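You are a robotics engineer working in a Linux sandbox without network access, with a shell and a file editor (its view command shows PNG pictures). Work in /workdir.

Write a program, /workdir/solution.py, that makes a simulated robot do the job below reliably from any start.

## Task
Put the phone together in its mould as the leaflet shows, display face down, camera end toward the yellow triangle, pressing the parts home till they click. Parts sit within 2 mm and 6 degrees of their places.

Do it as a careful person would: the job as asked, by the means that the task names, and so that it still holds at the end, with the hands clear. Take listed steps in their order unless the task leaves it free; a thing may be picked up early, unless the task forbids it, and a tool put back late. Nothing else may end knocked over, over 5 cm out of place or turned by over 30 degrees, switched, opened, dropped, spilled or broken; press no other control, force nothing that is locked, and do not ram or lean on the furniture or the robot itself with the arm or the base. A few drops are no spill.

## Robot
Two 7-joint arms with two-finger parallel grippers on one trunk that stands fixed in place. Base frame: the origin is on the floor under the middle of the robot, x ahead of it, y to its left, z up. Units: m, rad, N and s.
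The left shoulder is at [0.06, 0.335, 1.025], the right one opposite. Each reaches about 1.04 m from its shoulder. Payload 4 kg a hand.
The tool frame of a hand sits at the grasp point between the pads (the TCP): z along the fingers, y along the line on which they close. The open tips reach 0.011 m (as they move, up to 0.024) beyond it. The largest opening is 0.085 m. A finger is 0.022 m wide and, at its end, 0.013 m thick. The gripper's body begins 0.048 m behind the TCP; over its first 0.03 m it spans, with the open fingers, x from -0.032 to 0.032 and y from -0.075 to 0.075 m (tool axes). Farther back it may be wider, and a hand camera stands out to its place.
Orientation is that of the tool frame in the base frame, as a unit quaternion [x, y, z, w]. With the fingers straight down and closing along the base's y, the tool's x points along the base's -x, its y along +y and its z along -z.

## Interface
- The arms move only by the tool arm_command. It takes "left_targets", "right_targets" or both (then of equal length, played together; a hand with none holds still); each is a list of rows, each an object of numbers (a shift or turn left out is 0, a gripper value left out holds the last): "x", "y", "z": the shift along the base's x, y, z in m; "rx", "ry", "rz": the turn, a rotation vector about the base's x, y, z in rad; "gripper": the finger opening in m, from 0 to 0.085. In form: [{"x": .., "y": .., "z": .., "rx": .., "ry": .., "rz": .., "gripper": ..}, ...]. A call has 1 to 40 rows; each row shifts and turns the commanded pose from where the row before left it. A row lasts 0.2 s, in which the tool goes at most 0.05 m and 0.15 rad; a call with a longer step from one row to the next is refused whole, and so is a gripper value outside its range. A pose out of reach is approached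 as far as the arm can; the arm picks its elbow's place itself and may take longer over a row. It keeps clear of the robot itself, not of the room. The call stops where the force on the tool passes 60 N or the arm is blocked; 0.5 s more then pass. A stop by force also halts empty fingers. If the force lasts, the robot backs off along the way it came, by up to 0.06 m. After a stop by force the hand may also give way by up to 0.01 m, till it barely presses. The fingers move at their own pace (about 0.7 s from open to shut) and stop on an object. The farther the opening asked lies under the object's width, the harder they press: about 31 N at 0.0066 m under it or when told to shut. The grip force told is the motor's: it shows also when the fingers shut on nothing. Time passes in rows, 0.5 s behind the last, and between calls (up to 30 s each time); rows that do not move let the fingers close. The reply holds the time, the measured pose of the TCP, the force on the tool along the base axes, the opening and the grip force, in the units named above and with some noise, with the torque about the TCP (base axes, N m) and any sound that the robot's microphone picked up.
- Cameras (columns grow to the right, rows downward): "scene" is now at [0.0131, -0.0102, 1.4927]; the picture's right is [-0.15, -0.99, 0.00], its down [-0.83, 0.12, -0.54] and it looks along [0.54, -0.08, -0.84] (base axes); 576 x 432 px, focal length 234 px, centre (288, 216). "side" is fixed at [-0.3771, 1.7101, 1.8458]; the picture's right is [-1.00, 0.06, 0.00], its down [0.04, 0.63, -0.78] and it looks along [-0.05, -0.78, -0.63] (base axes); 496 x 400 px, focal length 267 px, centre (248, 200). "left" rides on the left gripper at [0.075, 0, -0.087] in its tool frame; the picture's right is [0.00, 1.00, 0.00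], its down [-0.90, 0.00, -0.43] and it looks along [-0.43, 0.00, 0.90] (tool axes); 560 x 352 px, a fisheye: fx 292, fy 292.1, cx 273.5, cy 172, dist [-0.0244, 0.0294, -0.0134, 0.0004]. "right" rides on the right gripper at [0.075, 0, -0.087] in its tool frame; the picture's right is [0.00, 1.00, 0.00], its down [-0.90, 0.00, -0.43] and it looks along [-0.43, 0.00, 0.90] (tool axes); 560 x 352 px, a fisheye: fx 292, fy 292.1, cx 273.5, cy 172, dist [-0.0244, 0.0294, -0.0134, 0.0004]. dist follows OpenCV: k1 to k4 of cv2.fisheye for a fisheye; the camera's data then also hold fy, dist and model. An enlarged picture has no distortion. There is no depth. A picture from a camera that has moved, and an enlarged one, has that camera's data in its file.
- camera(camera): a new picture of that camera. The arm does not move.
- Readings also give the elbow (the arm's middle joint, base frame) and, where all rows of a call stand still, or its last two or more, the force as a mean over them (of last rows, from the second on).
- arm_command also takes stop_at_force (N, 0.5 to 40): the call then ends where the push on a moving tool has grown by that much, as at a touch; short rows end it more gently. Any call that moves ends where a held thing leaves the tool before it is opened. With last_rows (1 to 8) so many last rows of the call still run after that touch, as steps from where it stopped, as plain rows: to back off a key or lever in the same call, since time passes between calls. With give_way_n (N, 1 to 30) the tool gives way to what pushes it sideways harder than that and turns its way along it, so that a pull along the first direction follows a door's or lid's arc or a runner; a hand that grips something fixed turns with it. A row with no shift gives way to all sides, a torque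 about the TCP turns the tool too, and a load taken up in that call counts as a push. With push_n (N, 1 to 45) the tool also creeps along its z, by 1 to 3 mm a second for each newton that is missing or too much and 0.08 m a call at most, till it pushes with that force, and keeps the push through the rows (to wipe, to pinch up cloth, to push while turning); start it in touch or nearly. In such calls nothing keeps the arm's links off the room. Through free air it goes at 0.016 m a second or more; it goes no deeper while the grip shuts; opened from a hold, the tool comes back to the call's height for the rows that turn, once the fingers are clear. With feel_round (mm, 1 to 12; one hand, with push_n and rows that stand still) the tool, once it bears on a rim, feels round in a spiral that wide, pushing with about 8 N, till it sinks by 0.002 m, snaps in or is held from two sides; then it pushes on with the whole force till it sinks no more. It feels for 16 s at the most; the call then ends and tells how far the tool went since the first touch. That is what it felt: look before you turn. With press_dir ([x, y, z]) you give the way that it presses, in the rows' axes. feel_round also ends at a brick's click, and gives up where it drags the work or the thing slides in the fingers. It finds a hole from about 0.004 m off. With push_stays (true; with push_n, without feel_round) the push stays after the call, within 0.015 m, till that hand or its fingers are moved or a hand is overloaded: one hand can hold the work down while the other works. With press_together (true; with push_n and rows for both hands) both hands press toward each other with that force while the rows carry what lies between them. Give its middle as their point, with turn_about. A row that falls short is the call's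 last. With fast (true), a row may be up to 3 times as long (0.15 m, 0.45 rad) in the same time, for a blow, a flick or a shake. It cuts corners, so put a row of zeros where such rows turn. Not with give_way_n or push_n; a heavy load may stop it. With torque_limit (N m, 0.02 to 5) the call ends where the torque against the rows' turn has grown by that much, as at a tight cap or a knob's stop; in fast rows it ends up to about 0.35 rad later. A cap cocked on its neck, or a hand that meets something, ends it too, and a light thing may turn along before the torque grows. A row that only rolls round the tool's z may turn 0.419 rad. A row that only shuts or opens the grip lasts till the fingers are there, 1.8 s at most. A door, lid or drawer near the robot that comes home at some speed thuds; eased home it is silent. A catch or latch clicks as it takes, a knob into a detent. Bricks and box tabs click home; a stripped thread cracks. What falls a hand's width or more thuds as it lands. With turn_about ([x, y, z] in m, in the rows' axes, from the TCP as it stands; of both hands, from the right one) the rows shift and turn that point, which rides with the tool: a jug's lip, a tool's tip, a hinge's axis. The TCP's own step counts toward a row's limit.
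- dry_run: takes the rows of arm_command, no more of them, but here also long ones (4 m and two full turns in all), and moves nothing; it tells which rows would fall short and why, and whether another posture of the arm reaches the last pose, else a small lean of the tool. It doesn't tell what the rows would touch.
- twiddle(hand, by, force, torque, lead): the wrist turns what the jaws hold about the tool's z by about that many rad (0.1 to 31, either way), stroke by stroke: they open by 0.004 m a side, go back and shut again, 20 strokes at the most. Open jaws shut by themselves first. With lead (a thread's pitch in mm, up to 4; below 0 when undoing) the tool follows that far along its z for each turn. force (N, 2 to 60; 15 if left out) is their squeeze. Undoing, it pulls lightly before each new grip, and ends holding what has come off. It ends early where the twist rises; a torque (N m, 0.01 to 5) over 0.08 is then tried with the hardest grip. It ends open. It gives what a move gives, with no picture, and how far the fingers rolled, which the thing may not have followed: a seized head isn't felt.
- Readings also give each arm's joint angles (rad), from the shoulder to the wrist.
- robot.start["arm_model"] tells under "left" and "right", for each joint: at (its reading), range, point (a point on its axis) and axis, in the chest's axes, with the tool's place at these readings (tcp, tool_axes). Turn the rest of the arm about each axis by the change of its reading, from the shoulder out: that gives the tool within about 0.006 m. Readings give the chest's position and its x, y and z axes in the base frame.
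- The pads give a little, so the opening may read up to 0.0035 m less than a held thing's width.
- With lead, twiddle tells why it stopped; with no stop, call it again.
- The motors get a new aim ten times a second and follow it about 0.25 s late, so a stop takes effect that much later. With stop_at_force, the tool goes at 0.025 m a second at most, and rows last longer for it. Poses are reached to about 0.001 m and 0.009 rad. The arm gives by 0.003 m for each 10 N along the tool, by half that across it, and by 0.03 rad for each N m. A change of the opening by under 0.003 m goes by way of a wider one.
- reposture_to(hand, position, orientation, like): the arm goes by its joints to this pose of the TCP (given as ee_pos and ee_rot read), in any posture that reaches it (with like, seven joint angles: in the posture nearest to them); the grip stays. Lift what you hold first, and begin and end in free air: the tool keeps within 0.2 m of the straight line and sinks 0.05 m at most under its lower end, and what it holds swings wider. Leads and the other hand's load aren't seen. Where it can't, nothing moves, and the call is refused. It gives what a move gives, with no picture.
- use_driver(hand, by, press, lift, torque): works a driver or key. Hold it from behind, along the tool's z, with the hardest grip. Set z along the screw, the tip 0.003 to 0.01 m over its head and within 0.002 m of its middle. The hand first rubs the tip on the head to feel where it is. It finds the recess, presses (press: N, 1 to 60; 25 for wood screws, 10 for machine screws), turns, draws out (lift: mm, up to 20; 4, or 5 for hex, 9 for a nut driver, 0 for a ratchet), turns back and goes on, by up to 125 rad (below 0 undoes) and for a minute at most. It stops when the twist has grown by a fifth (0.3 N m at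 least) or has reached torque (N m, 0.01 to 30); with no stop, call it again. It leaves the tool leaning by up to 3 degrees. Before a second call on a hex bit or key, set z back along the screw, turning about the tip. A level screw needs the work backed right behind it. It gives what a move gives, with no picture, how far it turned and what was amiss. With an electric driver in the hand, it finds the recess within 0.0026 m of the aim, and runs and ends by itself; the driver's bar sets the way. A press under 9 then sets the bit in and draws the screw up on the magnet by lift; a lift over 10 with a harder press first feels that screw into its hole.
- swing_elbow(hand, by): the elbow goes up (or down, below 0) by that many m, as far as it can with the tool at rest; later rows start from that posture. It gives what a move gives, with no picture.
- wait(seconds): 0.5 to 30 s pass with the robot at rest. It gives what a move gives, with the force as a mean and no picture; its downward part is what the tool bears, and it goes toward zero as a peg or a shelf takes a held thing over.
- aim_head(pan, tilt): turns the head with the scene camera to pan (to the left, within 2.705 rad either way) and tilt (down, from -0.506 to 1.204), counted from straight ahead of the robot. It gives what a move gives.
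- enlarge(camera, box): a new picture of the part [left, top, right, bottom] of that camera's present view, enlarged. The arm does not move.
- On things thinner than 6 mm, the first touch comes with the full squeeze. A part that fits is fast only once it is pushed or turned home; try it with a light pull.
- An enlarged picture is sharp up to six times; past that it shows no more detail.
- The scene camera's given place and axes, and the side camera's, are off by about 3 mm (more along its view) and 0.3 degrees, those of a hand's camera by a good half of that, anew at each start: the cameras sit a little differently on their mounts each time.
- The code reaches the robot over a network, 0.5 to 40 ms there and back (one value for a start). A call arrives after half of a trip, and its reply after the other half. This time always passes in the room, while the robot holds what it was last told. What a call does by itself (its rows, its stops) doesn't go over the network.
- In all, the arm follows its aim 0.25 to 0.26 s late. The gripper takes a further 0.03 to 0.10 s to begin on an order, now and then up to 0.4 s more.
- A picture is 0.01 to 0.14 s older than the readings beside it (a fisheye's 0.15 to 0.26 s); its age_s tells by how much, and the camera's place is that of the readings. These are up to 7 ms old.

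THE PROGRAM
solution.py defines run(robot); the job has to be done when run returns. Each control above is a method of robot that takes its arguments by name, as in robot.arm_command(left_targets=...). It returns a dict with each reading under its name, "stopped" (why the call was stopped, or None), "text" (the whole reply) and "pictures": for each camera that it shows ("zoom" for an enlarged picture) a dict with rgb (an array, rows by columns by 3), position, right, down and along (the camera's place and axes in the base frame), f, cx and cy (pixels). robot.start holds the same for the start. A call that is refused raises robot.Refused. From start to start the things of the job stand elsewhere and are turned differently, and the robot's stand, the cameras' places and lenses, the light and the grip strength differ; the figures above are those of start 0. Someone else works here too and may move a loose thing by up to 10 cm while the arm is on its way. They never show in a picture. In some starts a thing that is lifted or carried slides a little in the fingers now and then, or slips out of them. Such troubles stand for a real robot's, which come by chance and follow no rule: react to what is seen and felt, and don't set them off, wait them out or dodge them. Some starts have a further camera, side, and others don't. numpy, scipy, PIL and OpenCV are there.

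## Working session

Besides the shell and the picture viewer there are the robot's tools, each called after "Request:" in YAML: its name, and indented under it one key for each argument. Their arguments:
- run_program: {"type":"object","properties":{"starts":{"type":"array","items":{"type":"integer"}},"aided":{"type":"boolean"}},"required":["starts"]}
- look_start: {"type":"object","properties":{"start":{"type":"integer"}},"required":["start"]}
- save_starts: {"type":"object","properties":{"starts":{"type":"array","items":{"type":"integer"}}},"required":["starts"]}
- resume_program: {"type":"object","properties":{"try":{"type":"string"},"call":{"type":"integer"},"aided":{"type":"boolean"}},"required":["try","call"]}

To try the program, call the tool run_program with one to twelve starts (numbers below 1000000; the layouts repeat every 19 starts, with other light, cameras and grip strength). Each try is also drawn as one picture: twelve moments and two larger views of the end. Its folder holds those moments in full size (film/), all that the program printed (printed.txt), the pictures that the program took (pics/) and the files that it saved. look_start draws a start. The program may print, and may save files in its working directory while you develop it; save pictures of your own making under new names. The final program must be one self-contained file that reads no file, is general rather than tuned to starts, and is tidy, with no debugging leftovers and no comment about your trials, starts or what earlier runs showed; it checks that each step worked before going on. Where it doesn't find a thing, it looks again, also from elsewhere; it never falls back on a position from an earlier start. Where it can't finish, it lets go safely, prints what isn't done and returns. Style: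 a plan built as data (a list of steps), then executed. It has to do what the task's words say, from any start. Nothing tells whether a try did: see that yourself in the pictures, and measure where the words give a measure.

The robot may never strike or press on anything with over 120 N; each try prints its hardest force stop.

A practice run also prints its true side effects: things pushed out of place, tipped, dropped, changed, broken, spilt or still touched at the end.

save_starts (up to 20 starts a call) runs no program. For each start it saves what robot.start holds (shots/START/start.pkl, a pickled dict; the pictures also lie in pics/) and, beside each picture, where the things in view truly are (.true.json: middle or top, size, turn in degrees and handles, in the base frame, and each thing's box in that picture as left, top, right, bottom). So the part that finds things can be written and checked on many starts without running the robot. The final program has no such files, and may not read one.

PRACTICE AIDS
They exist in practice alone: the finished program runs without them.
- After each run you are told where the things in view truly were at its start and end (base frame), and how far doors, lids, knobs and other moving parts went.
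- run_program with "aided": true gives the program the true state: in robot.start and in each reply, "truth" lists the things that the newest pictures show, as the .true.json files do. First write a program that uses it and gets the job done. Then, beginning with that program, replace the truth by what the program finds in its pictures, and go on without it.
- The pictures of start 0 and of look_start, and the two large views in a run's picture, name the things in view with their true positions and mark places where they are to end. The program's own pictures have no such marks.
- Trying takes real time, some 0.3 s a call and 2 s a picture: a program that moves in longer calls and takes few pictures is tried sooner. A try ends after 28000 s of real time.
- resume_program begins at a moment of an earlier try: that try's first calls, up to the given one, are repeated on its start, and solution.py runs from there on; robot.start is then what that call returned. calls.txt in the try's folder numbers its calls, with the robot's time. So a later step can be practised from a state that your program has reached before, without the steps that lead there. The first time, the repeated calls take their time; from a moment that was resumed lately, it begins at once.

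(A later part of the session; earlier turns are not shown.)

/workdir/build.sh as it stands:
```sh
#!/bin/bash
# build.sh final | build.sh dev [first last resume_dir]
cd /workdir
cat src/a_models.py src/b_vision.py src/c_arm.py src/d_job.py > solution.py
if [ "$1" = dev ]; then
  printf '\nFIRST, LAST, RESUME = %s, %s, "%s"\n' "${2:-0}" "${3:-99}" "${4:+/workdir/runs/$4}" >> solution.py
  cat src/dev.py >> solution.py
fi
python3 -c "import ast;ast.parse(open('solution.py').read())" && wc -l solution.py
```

```bash
cd /workdir && sed -n 471,636p runs/056_start44/log.txt | sed 's/  */ /g' | cut -c1-210
```

```text
== 8 vibration motor (call 628)
 ov193 locate vibration motor s=0.99 at [205.65 4.78 -5. ] deg [-0. 0. 1.38] moved [-0.04 0.17 -0. ]
 score 0.87
 ov194 locate vibration motor s=0.95 at [205.08 4.02 -5. ] deg [-0. 0. 13.25] moved [-0.03 -0.19 -0. ]
 score 0.85
 tri z -5.2 gap 0.9
 ov195 locate vibration motor s=0.96 at [205.08 4.16 -5.23] deg [-0. 0. 13.53] moved [ 0. 0.02 -0. ]
 score 0.85
 ov196 locate tumbled s=0.99 at [205.1 3.93 -5.23] deg [ -0. 0. -166.44] moved [0.03 0.21 0. ]
 score 0.77
 ov197 locate tumbled s=0.29 at [204.76 3.66 -5.23] deg [ 0. -0. -177.77] moved [ 0.3 -0.12 0. ]
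 score 0.70
 ov198 inspect vibration motor s=0.63 at [205.09 4.03 -5.01] deg [-0. 0. 12.91] moved [-0.02 -0.11 0.23]
 ov199 inspect vibration motor s=0.96 at [205.08 4.03 -5. ] deg [-0. 0. 13.25] moved [-0.01 -0. -0. ]
 [636] find(8): FOUND roll 0.0 spin 0.0 [205.08 4.03 -5. ] [-0. 0. -1.52]
 [636] ways(0): WAYS 4.2 b3.8 x [0. 0. 0.4 9.2 0. 5. ] tilt 0.00 | 3.0 b5.9 x [ 0. 0. -2. 9.2 0. 5. ] tilt 0.00 | 3.0 b5.9 y [ 0. 0. -2. 9.2 0. 5. ] tilt 0.00
 [643] settle(4): 0.0 miss [-0.09 0.33 0.07] [-2. 0. 2.] tips [205.41 4.11 -4.64] w=16.9 gf=0.2 F=[-0.2 0.1 -1. ]
 [644] grip(1): tips [205.41 4.11 -3.88] w=9.5 gf=13.9 F=[ 0.5 -0.2 -0.2]
 [645] grip(1): tips [205.51 3.91 -4.84] w=16.8 gf=0.1 F=[-1. 0.3 -0.1]
 [646] settle(1): 0.0 miss [ 0.01 0.33 -0.23] [-2. 0. -0.] tips [205.41 4.01 -4.34] w=16.8 gf=0.1 F=[-0.6 -0.6 -0.5]
 [647] grip(1): tips [205.41 4.01 -4.38] w=9.5 gf=7.9 F=[-0.3 -0.6 0.2]
 ov200 in_hand vibration motor s=0.90 at [202.73 4.92 24.5 ] deg [-0.09 -0.78 -1.5 ] moved [-0.4 0.48 0. ]
 ov201 in_hand vibration motor s=0.90 at [202.59 4.97 24.5 ] deg [-0.07 -0.38 -1.5 ] moved [-0.13 0.12 -0. ]
 route [202.73 4.92] [[154. 40.]
 [ 70. 40.]] [ 22.27 -43.46]
 ov202 in_hand vibration motor s=0.88 at [ 22.32 -42.74 12.6 ] deg [ 0.21 -0.78 -0.02] moved [-0.15 0.02 -0. ]
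 ov203 register middle frame s=0.76 at [-1.02 0.21 2.5 ] deg [ 0. -0. 0.11] moved [ 0.1 0.02 -0. ]
 [657] drop_of(0): 1.89
 [659] settle(1): 0.0 miss [ 0.09 -0.11 0.2 ] [-2. -4. 2.] tips [ 21.81 -44.33 5.82] w=9.5 gf=7.6 F=[-0.6 0.2 1. ]
 ov204 in_hand vibration motor s=0.89 at [ 21.37 -43.91 5.19] deg [-0.3 -0.11 -0.01] moved [ 0.01 0.02 -0. ]
 ov205 register middle frame s=0.78 at [-1.23 0.2 2.5 ] deg [ 0. -0. 0.16] moved [-0.22 -0.01 -0. ]
 [662] grip(1): tips [ 22. -44.43 5.72] w=10.5 gf=0.1 F=[-0.6 0.9 0.6]
 [666] grip(1): tips [ 20.71 -44.32 19.53] w=0.0 gf=15.7 F=[ 0.3 -0.1 -0.2]
 [670] settle(3): 0.0 miss [-0.31 -0.08 -0.23] [-2. -2. -3.] tips [ 21.11 -43.43 10.93] w=0.0 gf=15.5 F=[ 0.2 -0.3 0. ]
 [676] bear(6): clicks 0 9.7/-0 7.9/-0 7.6/3 7.5/4 7.3/6 7.3/7 tips [ 20.97 -43.28 7.33] w=0.0 gf=10.7 F=[-1.3 -1.2 7.3]
 [677] press(14): PROUD -0.22
 ov206 register middle frame s=0.85 at [-0.97 0.41 2.5 ] deg [ 0. -0. 0.2] moved [-0.13 0.21 -0. ]
 ov207 examine vibration motor s=0.93 at [ 21.87 -43.26 3.5 ] deg [-0.17 0.04 0.16] moved [-0.07 0.1 -0. ]
 [680] examine(3): LIES [ 0.39 0.26 -0. ] deg [-0.17 0.04 -0.04]
 TRUTH []
== done vibration motor calls 52 real 57s
== 9 charging board (call 680)
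 ov208 locate charging board s=0.61 at [104.92 76.58 -5. ] deg [-0. -0. -2.41] moved [-0.38 -0.08 -0. ]
 score 0.78
 ov209 locate charging board s=0.84 at [104.44 75.77 -5. ] deg [-0. -0. -1.64] moved [-0.08 -0.01 -0. ]
 score 0.72
 tri z -5.5 gap 0.9
 ov210 locate charging board s=0.84 at [104.46 76.06 -5.48] deg [ 0. -0. -1.63] moved [ 0.01 0. -0. ]
 score 0.73
 ov211 locate tumbled s=0.21 at [107.92 80.83 -5.48] deg [-0. -0. 88.17] moved [-0.21 -0.01 -0. ]
 score 0.37
 ov212 inspect charging board s=0.56 at [104.54 77.16 -7.24] deg [ 0. -0. -1.33] moved [ 0.05 1.1 -1.76]
 ov213 inspect charging board s=0.43 at [104.45 75.98 -4.72] deg [-6.03 -0.35 -1.92] moved [-0.08 0.08 -0.71]
 ov214 inspect charging board s=0.84 at [104.44 75.77 -5. ] deg [-0. -0. -1.66] moved [-0.02 -0.02 -0. ]
 [686] find(6): FOUND roll 0.0 spin 0.0 [104.44 75.77 -5. ] [-0. -0. -1.66]
 [686] ways(0): WAYS 4.0 b3.0 x [ 0. -10.5 0.6 8.8 0. 5. ] tilt 0.00 | 3.0 b3.8 y [ 0. -0.07 -2. 21.65 0. 5. ] tilt 0.00 | 2.9 b3.8 y [-3.35 -0.07 -2. 21.65 0. 5. ] tilt 0.00
 [690] settle(2): 0.0 miss [-0.46 0.31 0.07] [ 8. 4. -1.] tips [104.46 65.74 1.06] w=16.8 gf=0.0 F=[-0.3 -0.5 0.4]
 [696] settle(5): 0.0 miss [-0.17 -0.33 -0.03] [ 2. -0. -1.] tips [103.81 65.45 -4.34] w=16.8 gf=0.0 F=[ 0.3 0. -0.2]
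 [697] grip(1): tips [103.71 65.45 -4.39] w=13.2 gf=16.9 F=[0.3 0.6 0.1]
 [698] grip(1): tips [103.71 65.45 -4.41] w=18.0 gf=0.1 F=[-0.5 0.3 -0.8]
charging board: the fingers did not close on it
 likeliest [(0.69, (105, 75)), (0.66, (105, 75)), (0.51, (105, 75)), (0.41, (105, 75)), (0.37, (107, 120))] 0s
 ov215 locate charging board s=0.76 at [105.19 76.01 -5. ] deg [ 0. -0. -2.11] moved [-0.08 -0.16 -0. ]
 score 0.73
 ov216 locate charging board s=0.23 at [110.86 90.47 -5. ] deg [ 0. 0. 178.78] moved [-0.1 0.09 -0. ]
 score 0.33
 ov217 locate charging board s=0.87 at [104.75 75.55 -5. ] deg [-0. -0. -1.28] moved [ 0. -0.05 -0. ]
 score 0.67
 ov218 locate charging board s=0.31 at [104.42 60.87 -5. ] deg [ 0. 0. 178.94] moved [ 0.39 -0.12 -0. ]
 score 0.35
 tri z -5.2 gap 0.6
 ov219 locate charging board s=0.87 at [104.77 75.66 -5.17] deg [ 0. -0. -1.3] moved [ 0.01 -0. -0. ]
 score 0.69
 ov220 locate tumbled s=0.27 at [105.75 80.55 -5.17] deg [-0. -0. 87.9] moved [-0.43 -0.15 -0. ]
 score 0.30
 ov221 inspect charging board s=0.64 at [104.84 76.2 -5.97] deg [ 0. -0. -0.96] moved [ 0.07 0.54 -0.8 ]
 ov222 inspect charging board s=0.58 at [104.79 75.94 -5.12] deg [-2.68 -0.4 -1.3 ] moved [-0.06 0.48 -0.81]
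 ov223 inspect charging board s=0.87 at [104.76 75.55 -5. ] deg [-0. -0. -1.3] moved [-0.05 -0.01 -0. ]
 [712] find(10): FOUND roll 0.0 spin 0.0 [104.76 75.55 -5. ] [-0. -0. -1.3]
 [712] ways(0): WAYS 3.2 b3.0 x [ 0. -10.5 0.6 8.8 0. 5. ] tilt 0.00 | 2.7 b3.8 y [-0. -0.07 -2. 21.65 0. 5. ] tilt 0.00 | 2.6 b3.8 y [-3.35 -0.07 -2. 21.65 0. 5. ] tilt 0.00
 [715] settle(1): 0.0 miss [ 0.31 0.44 -0.23] [ 4. -0. -3.] tips [104.95 64.74 1.36] w=16.7 gf=0.1 F=[-1.1 0. -0.1]
 [732] settle(16): 0.0 miss [-0.54 0.19 -0.23] [-6. 2. 1.] tips [104.72 65.59 -4.14] w=16.7 gf=0.0 F=[-0.7 -0.9 0.4]
 [733] grip(1): tips [104.82 65.89 -3.16] w=8.5 gf=14.7 F=[-1.3 -0.2 2.9]
 ov224 in_hand charging board s=0.85 at [104.14 74.04 22.1 ] deg [-0.01 -0.25 -1.38] moved [-0.5 0.58 0. ]
 ov225 in_hand charging board s=0.83 at [104.09 74.07 22.1 ] deg [-0. -0.16 -1.39] moved [-0.15 -0.2 -0. ]
 route [104.14 74.04] [[66. 40.]] [ 6.41 -49.67]
 ov226 in_hand charging board s=0.79 at [ 4.15 -49.75 12.22] deg [-0.45 -0.74 0.23] moved [-0.04 0.02 -0. ]
 ov227 in_hand charging board s=0.79 at [ 4.05 -49.75 12.21] deg [-0.45 -0.73 0.22] moved [ 0.26 0.02 -0. ]
 ov228 register middle frame s=0.70 at [-0.92 0.15 2.5 ] deg [ 0. -0. 0.16] moved [ 0.04 -0.25 -0. ]
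 [742] drop_of(0): 1.80
 [761] settle(18): 0.0 miss [-0.17 -0.21 0.3 ] [-2. 0. 1.] tips [ 6.78 -60.01 7.24] w=8.5 gf=14.6 F=[ 0.3 0. -0.5]
 ov229 in_hand charging board s=0.86 at [ 6.27 -49.7 5.5 ] deg [ 0.01 -0.87 0.11] moved [-0.05 0.05 -0. ]
 ov230 in_hand charging board s=0.86 at [ 6.19 -49.71 5.5 ] deg [ 0.01 -0.87 0.1 ] moved [ 0.27 0.05 -0. ]
 ov231 register middle frame s=0.47 at [-1.32 -0.61 2.5 ] deg [ 0. -0. 0.15] moved [-0. -0.36 -0. ]
 [763] drop_of(0): 1.80
 [769] settle(6): 0.0 miss [0.21 0.2 0.11] [4. 0. 1.] tips [ 6.81 -61.21 7.44] w=8.5 gf=14.8 F=[1. 0.6 0.4]
 ov232 in_hand charging board s=0.86 at [ 6.22 -50.83 5.81] deg [ 0.12 -1.55 0.11] moved [ 0. 0.02 -0. ]
 ov233 register middle frame s=0.52 at [-1.32 -0.62 2.5 ] deg [ 0. -0. 0.13] moved [-0. -0.41 -0. ]
 [772] grip(1): tips [ 6.71 -61.71 8.22] w=10.0 gf=0.0 F=[-0.6 0. 0.4]
 [776] grip(1): tips [ 6.36 -55.36 19.13] w=0.0 gf=16.8 F=[-0.3 0. -0.2]
 [777] settle(0): 0.0 miss [ 0. 0.46 -0.13] [-4. -2. -1.] tips [ 6.46 -55.71 10.63] w=0.0 gf=16.3 F=[ 0. 0.3 -0.2]
 [781] arm_command ['heard: snap']
 [782] bear(5): clicks 1 9.0/0 8.3/1 8.0/2 7.5/3 7.5/4 tips [ 6.37 -55.41 7.53] w=0.0 gf=11.3 F=[ 1.9 -1.6 3.9]
 [783] press(10): PROUD 0.11
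 ov234 register middle frame s=0.75 at [-1.14 -0.29 2.5 ] deg [ 0. -0. 0.26] moved [0.18 0.33 0. ]
 ov235 examine charging board s=0.88 at [ 6.29 -50.74 3.9 ] deg [ 0.38 -0. -0.7 ] moved [-0.08 -0.03 0. ]
 [786] examine(3): LIES [-0. -0.38 0. ] deg [ 0.38 -0. -0.96]
 TRUTH []
== done charging board calls 106 real 147s
== 10 loudspeaker (call 786)
 ov236 locate loudspeaker s=0.83 at [106.84 139.31 -5. ] deg [ 0. 0. -1.43] moved [-0.02 -0.11 -0. ]
 score 0.90
 ov237 locate loudspeaker s=0.89 at [107.58 139.99 -5. ] deg [ 0. 0. -1.37] moved [-0.09 -0.15 0. ]
 score 0.90
 tri z -4.9 gap 1.0
 ov238 locate loudspeaker s=0.89 at [107.54 139.99 -4.93] deg [ 0. 0. -1.36] moved [-0. 0. 0.]
 score 0.90
 ov239 locate tumbled s=0.77 at [107.65 139.94 -4.93] deg [-0. 0. -0.84] moved [ 0.11 -0.05 0. ]
 score 0.50
 ov240 locate tumbled s=0.42 at [103.43 140.5 -4.93] deg [ -0. 0. -91.26] moved [-0.2 -0.01 0. ]
 score 0.51
 ov241 locate tumbled s=0.23 at [104.27 140.07 -4.93] deg [ -0. 0. -90.01] moved [-0.04 -0.27 0. ]
 score 0.48
 ov242 locate tumbled s=0.19 at [107.45 135.34 -4.93] deg [-0. -0. -3.82] moved [-0.17 0.38 -0. ]
 score 0.44
 ov243 locate tumbled s=0.11 at [106.95 135.16 -4.93] deg [ 0. 0. -11.28] moved [ 0.51 -0.05 0. ]
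 score 0.44
 ov244 inspect loudspeaker s=0.64 at [107.26 139.9 -6.85] deg [ 0. -0. -1.45] moved [-0.28 -0.09 -1.92]
 ov245 inspect loudspeaker s=0.56 at [105.74 140.03 -5. ] deg [-0. -0. -1.3] moved [-0.53 0.08 0. ]
 [792] find(6): FOUND roll 0.0 spin 0.0 [105.74 140.03 -5. ] [-0. -0. -1.3]
 [792] ways(0): WAYS 4.2 b3.5 y [ 0. 0. 1. 21.4 0. 5. ] tilt 0.00 | 3.0 b6.5 x [ 0. -0.03 -2. 18. 0. 5. ] tilt 0.00 | 3.0 b6.5 y [ 0. -0.03 -2. 21.45 0. 5. ] tilt 0.00
 [797] settle(3): 0.0 miss [-0.61 0.7 0.39] [ 3. -0. 3.] tips [106.45 140.63 2.13] w=29.9 gf=0.0 F=[-0.6 -1. 0.2]
 [810] settle(12): 0.0 miss [-0.51 0.43 0.09] [ 4. 4. -0.] tips [106.18 140.53 -3.57] w=29.9 gf=0.0 F=[ 0.5 0.4 -0.4]
 [811] grip(1): tips [106.28 140.43 -4.28] w=21.8 gf=8.3 F=[ 0.4 0.3 -0.6]
 ov246 in_hand loudspeaker s=0.30 at [106.8 140.49 23.8 ] deg [ 0.09 -0. -1.27] moved [-0.05 0.25 0. ]
 ov247 in_hand loudspeaker s=0.59 at [109.07 140.46 23.8 ] deg [-0.32 0.03 -1.26] moved [ 0.22 -0.13 0. ]
 route [109.07 140.46] [] [-13.11 -50.45]
 ov248 in_hand loudspeaker s=0.67 at [-13.67 -52.23 13.9 ] deg [-0.66 0.13 0.55] moved [-0. -0.01 0. ]
 ov249 register middle frame s=0.80 at [-0.49 0.18 2.5 ] deg [ 0. -0. 0.27] moved [0.25 0.07 0. ]
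 [819] drop_of(0): 1.80
 [835] settle(15): 0.0 miss [0.07 0.25 0.6 ] [ 3. -6. 1.] tips [-13.89 -50.33 5.82] w=21.6 gf=8.7 F=[-0.9 -1. 0.4]
 ov250 in_hand loudspeaker s=0.64 at [-12.31 -50.15 5.11] deg [-0.96 -0.17 0.23] moved [-0.01 0.01 -0. ]
 ov251 register middle frame s=0.72 at [-0.43 0.29 2.5 ] deg [ 0. -0. 0.32] moved [0.06 0.11 0. ]
 [837] drop_of(0): 1.80
 [855] settle(18): 0.0 miss [0. 0.33 0.4 ] [-1. 1. -4.] tips [-13.69 -50.16 6.02] w=21.6 gf=7.9 F=[-0.4 -0.3 0.2]
 ov252 in_hand loudspeaker s=0.68 at [-12.02 -49.67 5.6 ] deg [-0.33 0.09 0.57] moved [-0. -0. 0.]
 ov253 register middle frame s=0.75 at [-0.74 0.22 2.5 ] deg [ 0. -0. 0.35] moved [ 0.09 -0.07 0. ]
 [857] drop_of(0): 1.80
 [871] settle(14): 0.0 miss [ 0.12 -0.28 -0.41] [-2. -7. 2.] tips [-14.59 -50.35 6.82] w=21.6 gf=7.8 F=[-1.1 0.4 -0.6]
 ov254 in_hand loudspeaker s=0.69 at [-12.9 -50.05 6.1 ] deg [-0.6 0.11 0.26] moved [0.02 0.03 0. ]
 ov255 register middle frame s=0.74 at [-0.6 0.22 2.5 ] deg [ 0. -0. 0.33] moved [0.14 0.01 0. ]
 [873] drop_of(0): 1.80
 [885] settle(12): 0.0 miss [0.33 0.29 0.49] [1. 4. 1.] tips [-13.93 -50.59 5.92] w=21.6 gf=7.6 F=[ 0.5 -1.1 -0.3]
 ov256 in_hand loudspeaker s=0.64 at [-12.24 -50.36 5.21] deg [ 0.34 -0.03 0.27] moved [-0.01 0.02 0. ]
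 ov257 register middle frame s=0.75 at [-0.5 -0.03 2.5 ] deg [ 0. -0. 0.35] moved [ 0.11 -0.25 0. ]
 [888] grip(1): tips [-13.53 -50.36 5.76] w=22.6 gf=0.1 F=[-0.3 0.7 1. ]
 [892] grip(1): tips [-13.13 -50.67 21.13] w=0.0 gf=17.3 F=[1.3 0.4 0.6]
 [897] settle(4): 0.0 miss [0.14 0.03 0.27] [-3. -6. 0.] tips [-12.36 -50.34 11.33] w=0.0 gf=17.1 F=[-0.2 -0.6 0.1]
 [900] arm_command ['heard: snap']
 [901] bear(4): clicks 1 9.9/1 9.7/2 8.5/3 8.5/5 tips [-12.73 -50. 8.53] w=0.0 gf=11.4 F=[-1.3 0. 4.6]
 [902] press(13): PROUD 0.02
 ov258 register middle frame s=0.79 at [-0.13 0.65 2.5 ] deg [ 0. -0. 0.2] moved [ 0.37 -0.13 0. ]
 ov259 examine loudspeaker s=0.85 at [-12.12 -49.58 3.9 ] deg [0.02 0.12 0.47] moved [-0.1 -0.13 0. ]
 [905] examine(3): LIES [ 0.04 -0.09 0. ] deg [0.02 0.12 0.28]
 TRUTH []
== done loudspeaker calls 119 real 201s
```

```bash
cd /workdir && ./build.sh final && python3 tmp/lint.py; awk 'length>120' solution.py; cp solution.py tmp/final_v14.py; rm -rf tmp/src_v14; cp -r src tmp/src_v14
```

```text
1682 solution.py
unused top []
View unused methods []
Trouble unused methods []
Hand unused methods []
Step unused methods []
Relief unused methods []
Work unused methods []
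unread attrs set()
```

Request:
run_program:
  starts: [45,46,47,48,49,50]

```text
start 45: the program ran to its end; ended at 1124 s after 991 calls; force stops 0; side effects: none; picture: runs/057_start45/film.png
truly, at the start (base frame, m): cleaned display middle [0.443, 0.275, 0.754], turned -93.0 degrees; earpiece middle [0.38, -0.107, 0.755], turned -91.0 degrees; selfie camera middle [0.428, -0.108, 0.755], turned -91.0 degrees; vibration motor middle [0.476, -0.109, 0.755], turned -91.0 degrees; middle frame middle [0.438, 0.185, 0.755], turned -93.0 degrees; main board middle [0.553, 0.269, 0.754], turned -93.0 degrees; board cover middle [0.548, 0.179, 0.754], turned -93.0 degrees; small battery middle [0.627, 0.265, 0.755], turned -93.0 degrees; link cable middle [0.622, 0.175, 0.755], turned -93.0 degrees; phone back middle [0.426, -0.018, 0.756], turned -91.0 degrees; charging board middle [0.546, -0.008, 0.755], turned -91.0 degrees; main camera middle [0.545, -0.066, 0.755], turned -91.0 degrees; wide camera middle [0.543, -0.124, 0.755], turned -91.0 degrees; loudspeaker middle [0.61, -0.01, 0.755], turned -91.0 degrees; port cover middle [0.609, -0.068, 0.755], turned -91.0 degrees; lens cover middle [0.607, -0.126, 0.754], turned -91.0 degrees
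truly, at the end (base frame, m): cleaned display middle [0.505, 0.085, 0.759], turned -90.0 degrees; earpiece middle [0.561, 0.085, 0.764], turned -90.0 degrees; selfie camera middle [0.561, 0.071, 0.764], turned -90.0 degrees; vibration motor middle [0.461, 0.063, 0.764], turned -98.0 degrees; middle frame middle [0.505, 0.085, 0.762], turned -90.0 degrees; main board middle [0.542, 0.085, 0.763], turned -90.0 degrees; board cover middle [0.545, 0.07, 0.766], turned -90.0 degrees; small battery middle [0.498, 0.085, 0.764], turned -90.0 degrees; link cable middle [0.498, 0.075, 0.765], turned -90.0 degrees; phone back middle [0.505, 0.085, 0.765], turned -90.0 degrees; charging board middle [0.455, 0.078, 0.764], turned -90.0 degrees; main camera middle [0.544, 0.104, 0.765], turned -91.0 degrees; wide camera middle [0.544, 0.09, 0.765], turned -90.0 degrees; loudspeaker middle [0.455, 0.097, 0.764], turned -90.0 degrees; port cover middle [0.451, 0.078, 0.765], turned -90.0 degrees; lens cover middle [0.544, 0.097, 0.77], turned -91.0 degrees
The phone is put together.

start 46: the program ran to its end; ended at 1995 s after 1761 calls; force stops 0; side effects: none; picture: runs/057_start46/film.png
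truly, at the start (base frame, m): cleaned display middle [0.437, 0.239, 0.754], turned -91.0 degrees; earpiece middle [0.408, -0.163, 0.755], turned -85.0 degrees; selfie camera middle [0.456, -0.159, 0.755], turned -85.0 degrees; vibration motor middle [0.504, -0.155, 0.755], turned -85.0 degrees; middle frame middle [0.436, 0.149, 0.755], turned -91.0 degrees; main board middle [0.547, 0.237, 0.754], turned -91.0 degrees; board cover middle [0.546, 0.147, 0.754], turned -91.0 degrees; small battery middle [0.621, 0.236, 0.755], turned -91.0 degrees; link cable middle [0.62, 0.146, 0.755], turned -91.0 degrees; phone back middle [0.445, -0.07, 0.756], turned -85.0 degrees; charging board middle [0.563, -0.047, 0.755], turned -85.0 degrees; main camera middle [0.568, -0.105, 0.755], turned -85.0 degrees; wide camera middle [0.573, -0.163, 0.755], turned -85.0 degrees; loudspeaker middle [0.627, -0.042, 0.755], turned -85.0 degrees; port cover middle [0.632, -0.1, 0.755], turned -85.0 degrees; lens cover middle [0.636, -0.158, 0.754], turned -85.0 degrees
truly, at the end (base frame, m): cleaned display middle [0.683, -0.085, 0.75], turned -84.0 degrees; earpiece middle [0.739, -0.08, 0.747], turned -84.0 degrees; selfie camera middle [0.741, -0.094, 0.747], turned -84.0 degrees; vibration motor middle [0.643, -0.111, 0.761], turned -81.0 degrees; middle frame middle [0.684, -0.085, 0.753], turned -84.0 degrees; main board middle [0.72, -0.082, 0.749], turned -85.0 degrees; board cover middle [0.725, -0.096, 0.751], turned -84.0 degrees; small battery middle [0.621, 0.236, 0.755], turned -91.0 degrees; link cable middle [0.62, 0.146, 0.755], turned -91.0 degrees; phone back middle [0.445, -0.071, 0.756], turned -85.0 degrees; charging board middle [0.635, -0.097, 0.762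], turned -86.0 degrees; main camera middle [0.721, -0.063, 0.751], turned -85.0 degrees; wide camera middle [0.722, -0.077, 0.751], turned -85.0 degrees; loudspeaker middle [0.633, -0.078, 0.763], turned -85.0 degrees; port cover middle [0.632, -0.101, 0.766], turned -84.0 degrees; lens cover middle [0.635, -0.156, 0.754], turned -86.0 degrees
port cover: it does not go home
port cover: the fingers did not close on it
port cover: it does not go home
port cover: the fingers did not close on it
port cover: it does not go home
port cover: the fingers did not close on it
port cover: the views of it do not agree
port cover: it does not go home
port cover: the fingers met something on the way down
port cover: the fingers met something on the way down
port cover: the fingers did not close on it
Stopped: the port cover could not be put in.
Not put in: port cover, battery, link cable, back, lens cover

start 47: the program ran to its end; ended at 1247 s after 1092 calls; force stops 0; side effects: none; picture: runs/057_start47/film.png
truly, at the start (base frame, m): cleaned display middle [0.526, 0.141, 0.754], turned -93.0 degrees; earpiece middle [0.481, -0.262, 0.755], turned -93.0 degrees; selfie camera middle [0.529, -0.265, 0.755], turned -93.0 degrees; middle frame middle [0.521, 0.051, 0.755], turned -93.0 degrees; main board middle [0.636, 0.136, 0.754], turned -93.0 degrees; board cover middle [0.631, 0.046, 0.754], turned -93.0 degrees; small battery middle [0.71, 0.132, 0.755], turned -93.0 degrees; link cable middle [0.705, 0.042, 0.755], turned -93.0 degrees; phone back middle [0.529, -0.175, 0.756], turned -93.0 degrees; charging board middle [0.65, -0.168, 0.755], turned -93.0 degrees; main camera middle [0.647, -0.226, 0.755], turned -93.0 degrees; wide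 camera middle [0.644, -0.284, 0.755], turned -93.0 degrees; loudspeaker middle [0.714, -0.171, 0.755], turned -93.0 degrees; port cover middle [0.711, -0.229, 0.755], turned -93.0 degrees; lens cover middle [0.708, -0.287, 0.754], turned -93.0 degrees; small parts board middle [0.605, -0.224, 0.749], turned -93.0 degrees
truly, at the end (base frame, m): cleaned display middle [0.555, -0.065, 0.759], turned -90.0 degrees; earpiece middle [0.611, -0.065, 0.764], turned -90.0 degrees; selfie camera middle [0.611, -0.08, 0.764], turned -90.0 degrees; middle frame middle [0.555, -0.065, 0.762], turned -90.0 degrees; main board middle [0.592, -0.065, 0.763], turned -90.0 degrees; board cover middle [0.595, -0.08, 0.766], turned -90.0 degrees; small battery middle [0.547, -0.065, 0.764], turned -90.0 degrees; link cable middle [0.547, -0.075, 0.765], turned -91.0 degrees; phone back middle [0.555, -0.065, 0.765], turned -90.0 degrees; charging board middle [0.505, -0.072, 0.764], turned -89.0 degrees; main camera middle [0.594, -0.046, 0.765], turned -90.0 degrees; wide camera middle [0.594, -0.06, 0.765], turned -91.0 degrees; loudspeaker middle [0.505, -0.053, 0.764], turned -90.0 degrees; port cover middle [0.5, -0.072, 0.765], turned -89.0 degrees; lens cover middle [0.594, -0.053, 0.77], turned -90.0 degrees; clamp bar middle [0.501, 0.358, 0.758], turned -90.0 degrees
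The phone is put together.

start 48: the program ran to its end; ended at 1184 s after 1076 calls; force stops 0; side effects: none; picture: runs/057_start48/film.png
truly, at the start (base frame, m): cleaned display middle [0.493, 0.234, 0.754], turned -93.0 degrees; earpiece middle [0.482, -0.178, 0.755], turned -83.0 degrees; selfie camera middle [0.529, -0.172, 0.755], turned -83.0 degrees; vibration motor middle [0.577, -0.166, 0.755], turned -83.0 degrees; middle frame middle [0.488, 0.144, 0.755], turned -93.0 degrees; main board middle [0.603, 0.228, 0.754], turned -93.0 degrees; board cover middle [0.598, 0.138, 0.754], turned -93.0 degrees; small battery middle [0.677, 0.224, 0.755], turned -93.0 degrees; link cable middle [0.672, 0.134, 0.755], turned -93.0 degrees; phone back middle [0.515, -0.083, 0.756], turned -83.0 degrees; charging board middle [0.632, -0.056, 0.755], turned -83.0 degrees; main camera middle [0.639, -0.113, 0.755], turned -83.0 degrees; wide camera middle [0.646, -0.171, 0.755], turned -83.0 degrees; loudspeaker middle [0.696, -0.048, 0.755], turned -83.0 degrees; port cover middle [0.703, -0.106, 0.755], turned -83.0 degrees; lens cover middle [0.71, -0.163, 0.754], turned -83.0 degrees
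truly, at the end (base frame, m): cleaned display middle [0.555, 0.035, 0.759], turned -90.0 degrees; earpiece middle [0.611, 0.035, 0.764], turned -90.0 degrees; selfie camera middle [0.611, 0.021, 0.764], turned -90.0 degrees; vibration motor middle [0.511, 0.013, 0.764], turned -89.0 degrees; middle frame middle [0.555, 0.035, 0.762], turned -90.0 degrees; main board middle [0.592, 0.035, 0.763], turned -90.0 degrees; board cover middle [0.595, 0.02, 0.765], turned -89.0 degrees; small battery middle [0.548, 0.035, 0.764], turned -90.0 degrees; link cable middle [0.547, 0.025, 0.765], turned -90.0 degrees; phone back middle [0.555, 0.035, 0.765], turned -90.0 degrees; charging board middle [0.505, 0.028, 0.764], turned -90.0 degrees; main camera middle [0.594, 0.053, 0.765], turned -90.0 degrees; wide camera middle [0.594, 0.04, 0.765], turned -91.0 degrees; loudspeaker middle [0.505, 0.047, 0.764], turned -90.0 degrees; port cover middle [0.501, 0.028, 0.765], turned -90.0 degrees; lens cover middle [0.594, 0.047, 0.77], turned -90.0 degrees
The phone is put together.

start 49: the program ran to its end; ended at 1215 s after 1096 calls; force stops 0; side effects: none; picture: runs/057_start49/film.png
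truly, at the start (base frame, m): cleaned display middle [0.449, 0.251, 0.754], turned -93.0 degrees; earpiece middle [0.417, -0.152, 0.755], turned -91.0 degrees; selfie camera middle [0.465, -0.153, 0.755], turned -91.0 degrees; vibration motor middle [0.513, -0.155, 0.755], turned -91.0 degrees; middle frame middle [0.444, 0.161, 0.755], turned -93.0 degrees; main board middle [0.559, 0.245, 0.754], turned -93.0 degrees; board cover middle [0.554, 0.156, 0.754], turned -93.0 degrees; small battery middle [0.632, 0.242, 0.755], turned -93.0 degrees; link cable middle [0.628, 0.152, 0.755], turned -93.0 degrees; phone back middle [0.463, -0.063, 0.756], turned -91.0 degrees; charging board middle [0.583, -0.053, 0.755], turned -91.0 degrees; main camera middle [0.582, -0.111, 0.755], turned -91.0 degrees; wide camera middle [0.58, -0.169, 0.755], turned -91.0 degrees; loudspeaker middle [0.647, -0.055, 0.755], turned -91.0 degrees; port cover middle [0.646, -0.113, 0.755], turned -91.0 degrees; lens cover middle [0.644, -0.171, 0.754], turned -91.0 degrees
truly, at the end (base frame, m): cleaned display middle [0.505, 0.035, 0.759], turned -90.0 degrees; earpiece middle [0.561, 0.035, 0.764], turned -91.0 degrees; selfie camera middle [0.561, 0.021, 0.764], turned -90.0 degrees; vibration motor middle [0.461, 0.013, 0.764], turned -87.0 degrees; middle frame middle [0.505, 0.035, 0.762], turned -90.0 degrees; main board middle [0.542, 0.035, 0.763], turned -90.0 degrees; board cover middle [0.545, 0.02, 0.766], turned -90.0 degrees; small battery middle [0.497, 0.035, 0.764], turned -90.0 degrees; link cable middle [0.497, 0.025, 0.765], turned -90.0 degrees; phone back middle [0.505, 0.035, 0.765], turned -90.0 degrees; charging board middle [0.455, 0.028, 0.764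], turned -90.0 degrees; main camera middle [0.544, 0.054, 0.765], turned -90.0 degrees; wide camera middle [0.544, 0.04, 0.765], turned -91.0 degrees; loudspeaker middle [0.455, 0.047, 0.764], turned -89.0 degrees; port cover middle [0.45, 0.028, 0.765], turned -89.0 degrees; lens cover middle [0.544, 0.047, 0.77], turned -90.0 degrees
middle frame: it slipped out of the fingers
charging board: the fingers did not close on it
The phone is put together.

start 50: the program ran to its end; ended at 1524 s after 1268 calls; force stops 0; side effects: none; picture: runs/057_start50/film.png
truly, at the start (base frame, m): cleaned display middle [0.542, 0.128, 0.754], turned -86.0 degrees; earpiece middle [0.535, -0.267, 0.755], turned -85.0 degrees; selfie camera middle [0.583, -0.263, 0.755], turned -85.0 degrees; vibration motor middle [0.631, -0.258, 0.755], turned -85.0 degrees; middle frame middle [0.549, 0.038, 0.755], turned -86.0 degrees; main board middle [0.652, 0.135, 0.754], turned -86.0 degrees; board cover middle [0.658, 0.046, 0.754], turned -86.0 degrees; small battery middle [0.726, 0.141, 0.755], turned -86.0 degrees; link cable middle [0.732, 0.051, 0.755], turned -86.0 degrees; phone back middle [0.571, -0.174, 0.756], turned -85.0 degrees; charging board middle [0.689, -0.15, 0.755], turned -85.0 degrees; main camera middle [0.694, -0.207, 0.755], turned -85.0 degrees; wide camera middle [0.7, -0.265, 0.755], turned -85.0 degrees; port cover middle [0.758, -0.202, 0.755], turned -85.0 degrees; lens cover middle [0.763, -0.259, 0.754], turned -85.0 degrees; small parts board middle [0.653, -0.211, 0.749], turned -85.0 degrees
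truly, at the end (base frame, m): cleaned display middle [0.605, -0.065, 0.759], turned -90.0 degrees; earpiece middle [0.661, -0.065, 0.764], turned -90.0 degrees; selfie camera middle [0.661, -0.08, 0.764], turned -89.0 degrees; vibration motor middle [0.561, -0.087, 0.764], turned -89.0 degrees; middle frame middle [0.605, -0.065, 0.762], turned -90.0 degrees; main board middle [0.642, -0.065, 0.763], turned -90.0 degrees; board cover middle [0.645, -0.08, 0.766], turned -91.0 degrees; small battery middle [0.598, -0.065, 0.764], turned -90.0 degrees; link cable middle [0.667, 0.088, 0.747], turned -90.0 degrees; phone back middle [0.571, -0.174, 0.756], turned -85.0 degrees; charging board middle [0.555, -0.072, 0.764], turned -91.0 degrees; main camera middle [0.644, -0.046, 0.765], turned -90.0 degrees; wide camera middle [0.644, -0.06, 0.765], turned -90.0 degrees; loudspeaker middle [0.555, -0.053, 0.764], turned -90.0 degrees; port cover middle [0.551, -0.072, 0.765], turned -91.0 degrees; lens cover middle [0.763, -0.259, 0.754], turned -85.0 degrees
charging board: the fingers did not close on it
link cable: it slipped out of the fingers
link cable: the fingers did not close on it
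link cable: the views of it do not agree
link cable: the views of it do not agree
link cable: its edges do not fit the pictures
link cable: its edges do not fit the pictures
link cable: it slipped out of the fingers
Stopped: the link cable could not be put in.
Not put in: link cable, back, lens cover
```

View /workdir/runs/057_start46/film.png

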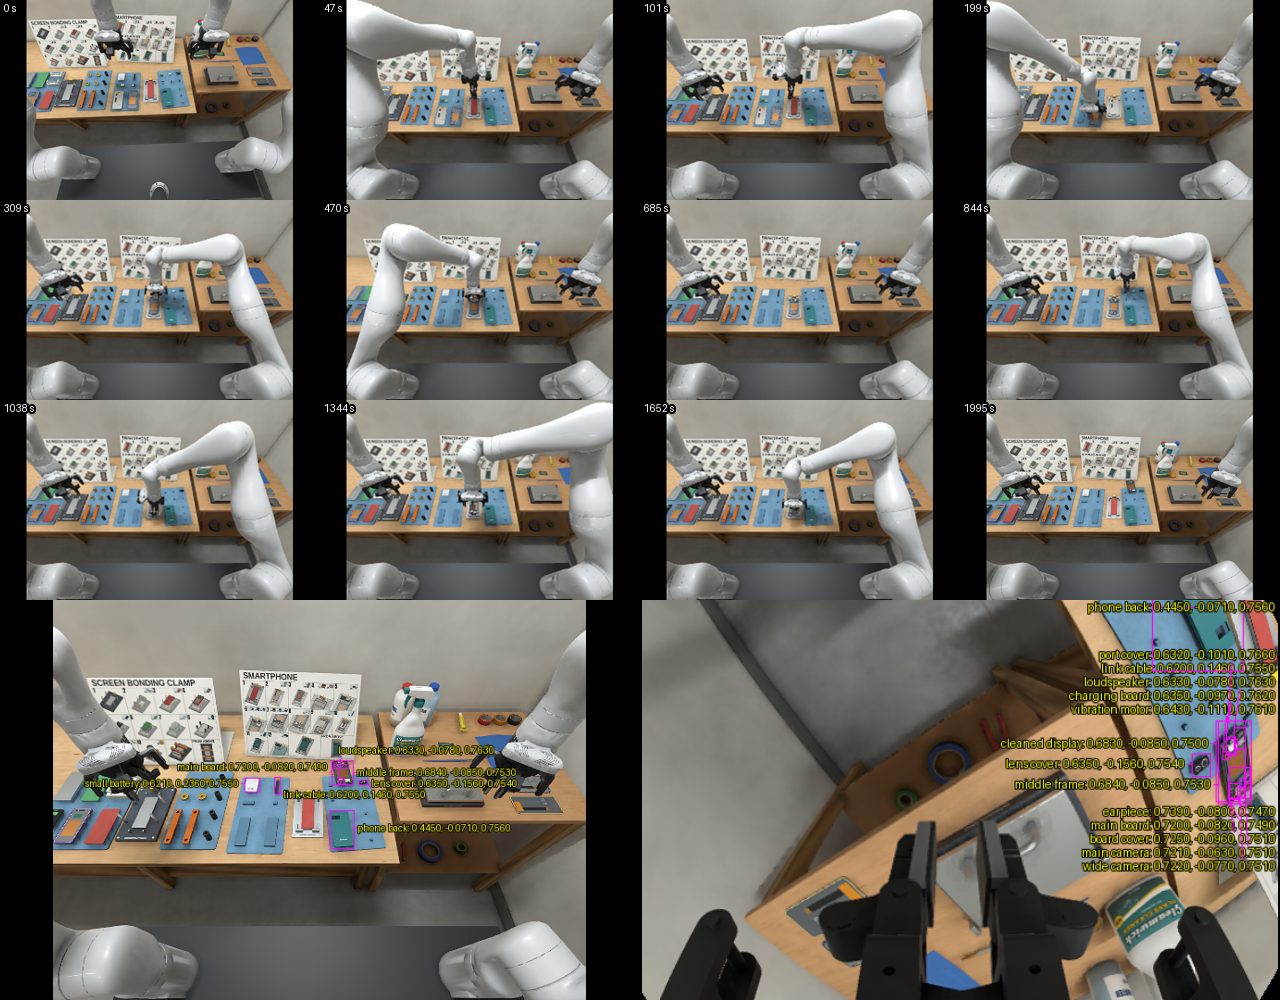

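```bash
cd /workdir; ls runs/057_start46 runs/057_start46/film; ls runs/057_start46/pics | wc -l; ls runs/057_start46/pics | tail -5; head -c 1500 runs/057_start46/calls.txt; echo; wc -l runs/057_start46/calls.txt; grep -n -i "heard\|snap\|pop\|stopped" runs/057_start46/calls.txt | head -60
```

```text
runs/057_start46:
calls.txt
film
film.png
pics
printed.txt
solution.py

runs/057_start46/film:
00_0s.png
01_47s.png
02_101s.png
03_199s.png
04_309s.png
05_470s.png
06_685s.png
07_844s.png
08_1038s.png
09_1344s.png
10_1652s.png
11_1995s.png
394
935_zoom.png
958_zoom.json
958_zoom.png
987_zoom.json
987_zoom.png
1 0.7 s arm_command
2 3.3 s arm_command
3 6.1 s reposture_to
4 6.8 s arm_command
5 9.0 s arm_command
6 11.1 s reposture_to
7 12.1 s aim_head
8 12.1 s enlarge
9 15.5 s arm_command
10 16.5 s wait
11 16.5 s enlarge
12 17.5 s arm_command
13 18.6 s arm_command
14 23.8 s arm_command
15 24.9 s arm_command
16 26.1 s arm_command
17 27.1 s wait
18 28.1 s arm_command
19 29.1 s wait
20 30.3 s arm_command
21 31.3 s wait
22 32.6 s arm_command
23 33.7 s arm_command
24 34.8 s wait
25 34.8 s enlarge
26 36.2 s arm_command
27 37.1 s arm_command
28 38.1 s wait
29 38.1 s enlarge
30 41.1 s arm_command
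31 42.0 s arm_command
32 43.0 s wait
33 43.0 s enlarge
34 44.2 s arm_command
35 45.2 s wait
36 45.2 s enlarge
37 46.8 s arm_command
38 47.8 s wait
39 47.8 s enlarge
40 50.2 s arm_command
41 51.2 s wait
42 51.2 s enlarge
43 55.7 s arm_command
44 56.7 s wait
45 56.7 s enlarge
46 58.0 s arm_command
47 59.0 s wait
48 59.0 s enlarge
49 61.1 s arm_command
50 63.5 s arm_command
51 67.0 s arm_command
52 68.0 s wait
53 68.0 s enlarge
54 70.3 s arm_command
55 71.2 s arm_command
56 75.9 s arm_command
57 77.0 s arm_command
58 78.1 s arm_command
59 79.1 s wait
60 80.2 s arm_command
61 81.2 s wait
62 82.3 s arm_command
63 83.4 s arm_command
64 84.4 s wait
65 85.8 s arm_command
66 87.1 s arm_command
67 88.1 s wait
68 88.1 s enlarge
69 90.0 s arm_command
70 90.9 s arm_command
71 91.9 s wait
72 91.9 s enlarge
73 95.7 s arm_command
74 96.6 s arm_command
75 97.6 s wait
76 97.6 s enlarge
77 98.9 s arm_command
78 99.9 s 
1761 runs/057_start46/calls.txt
```

```bash
cd /workdir && cat > tmp/pm.py <<'EOF'
import sys, glob, cv2, numpy as np, os, json
run, a, b = sys.argv[1], int(sys.argv[2]), int(sys.argv[3]); ncol = int(sys.argv[4]) if len(sys.argv) > 4 else 6; size = int(sys.argv[5]) if len(sys.argv) > 5 else 260
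ids = sorted(int(os.path.basename(f).split('_')[0]) for f in glob.glob(f'runs/{run}/pics/*_zoom.png'))
ids = [i for i in ids if a <= i <= b]; ims = []
for i in ids:
    im = cv2.resize(cv2.imread(f'runs/{run}/pics/{i:03d}_zoom.png'), (size, size), interpolation=cv2.INTER_AREA)[::-1, ::-1].copy()
    cv2.putText(im, str(i), (3, 16), 0, 0.6, (0, 255, 255), 2); ims.append(im)
while len(ims) % ncol: ims.append(np.zeros_like(ims[0]))
if os.path.exists('tmp/m.png'): os.remove('tmp/m.png')
cv2.imwrite('tmp/m.png', np.vstack([np.hstack(ims[i:i + ncol]) for i in range(0, len(ims), ncol)])); print(ids)
EOF
python3 tmp/pm.py 057_start46 740 1150 6 260; cat runs/057_start46/pics/935_zoom.json
```

```text
[747, 763, 766, 803, 807, 810, 823, 827, 835, 839, 857, 860, 863, 875, 880, 885, 900, 903, 932, 935, 958, 987, 1017, 1041, 1044, 1047, 1051, 1054, 1072, 1075, 1078, 1082, 1085, 1102, 1105, 1132, 1135]
{"position": [0.4503, 0.1003, 0.891], "right": [0.9999, -0.0139, 0.0007], "down": [-0.0129, -0.9043, 0.4266], "along": [-0.0053, -0.4266, -0.9044], "f": 1521.2, "cx": 260.8, "cy": 175.8, "age_s": 0.21}
```

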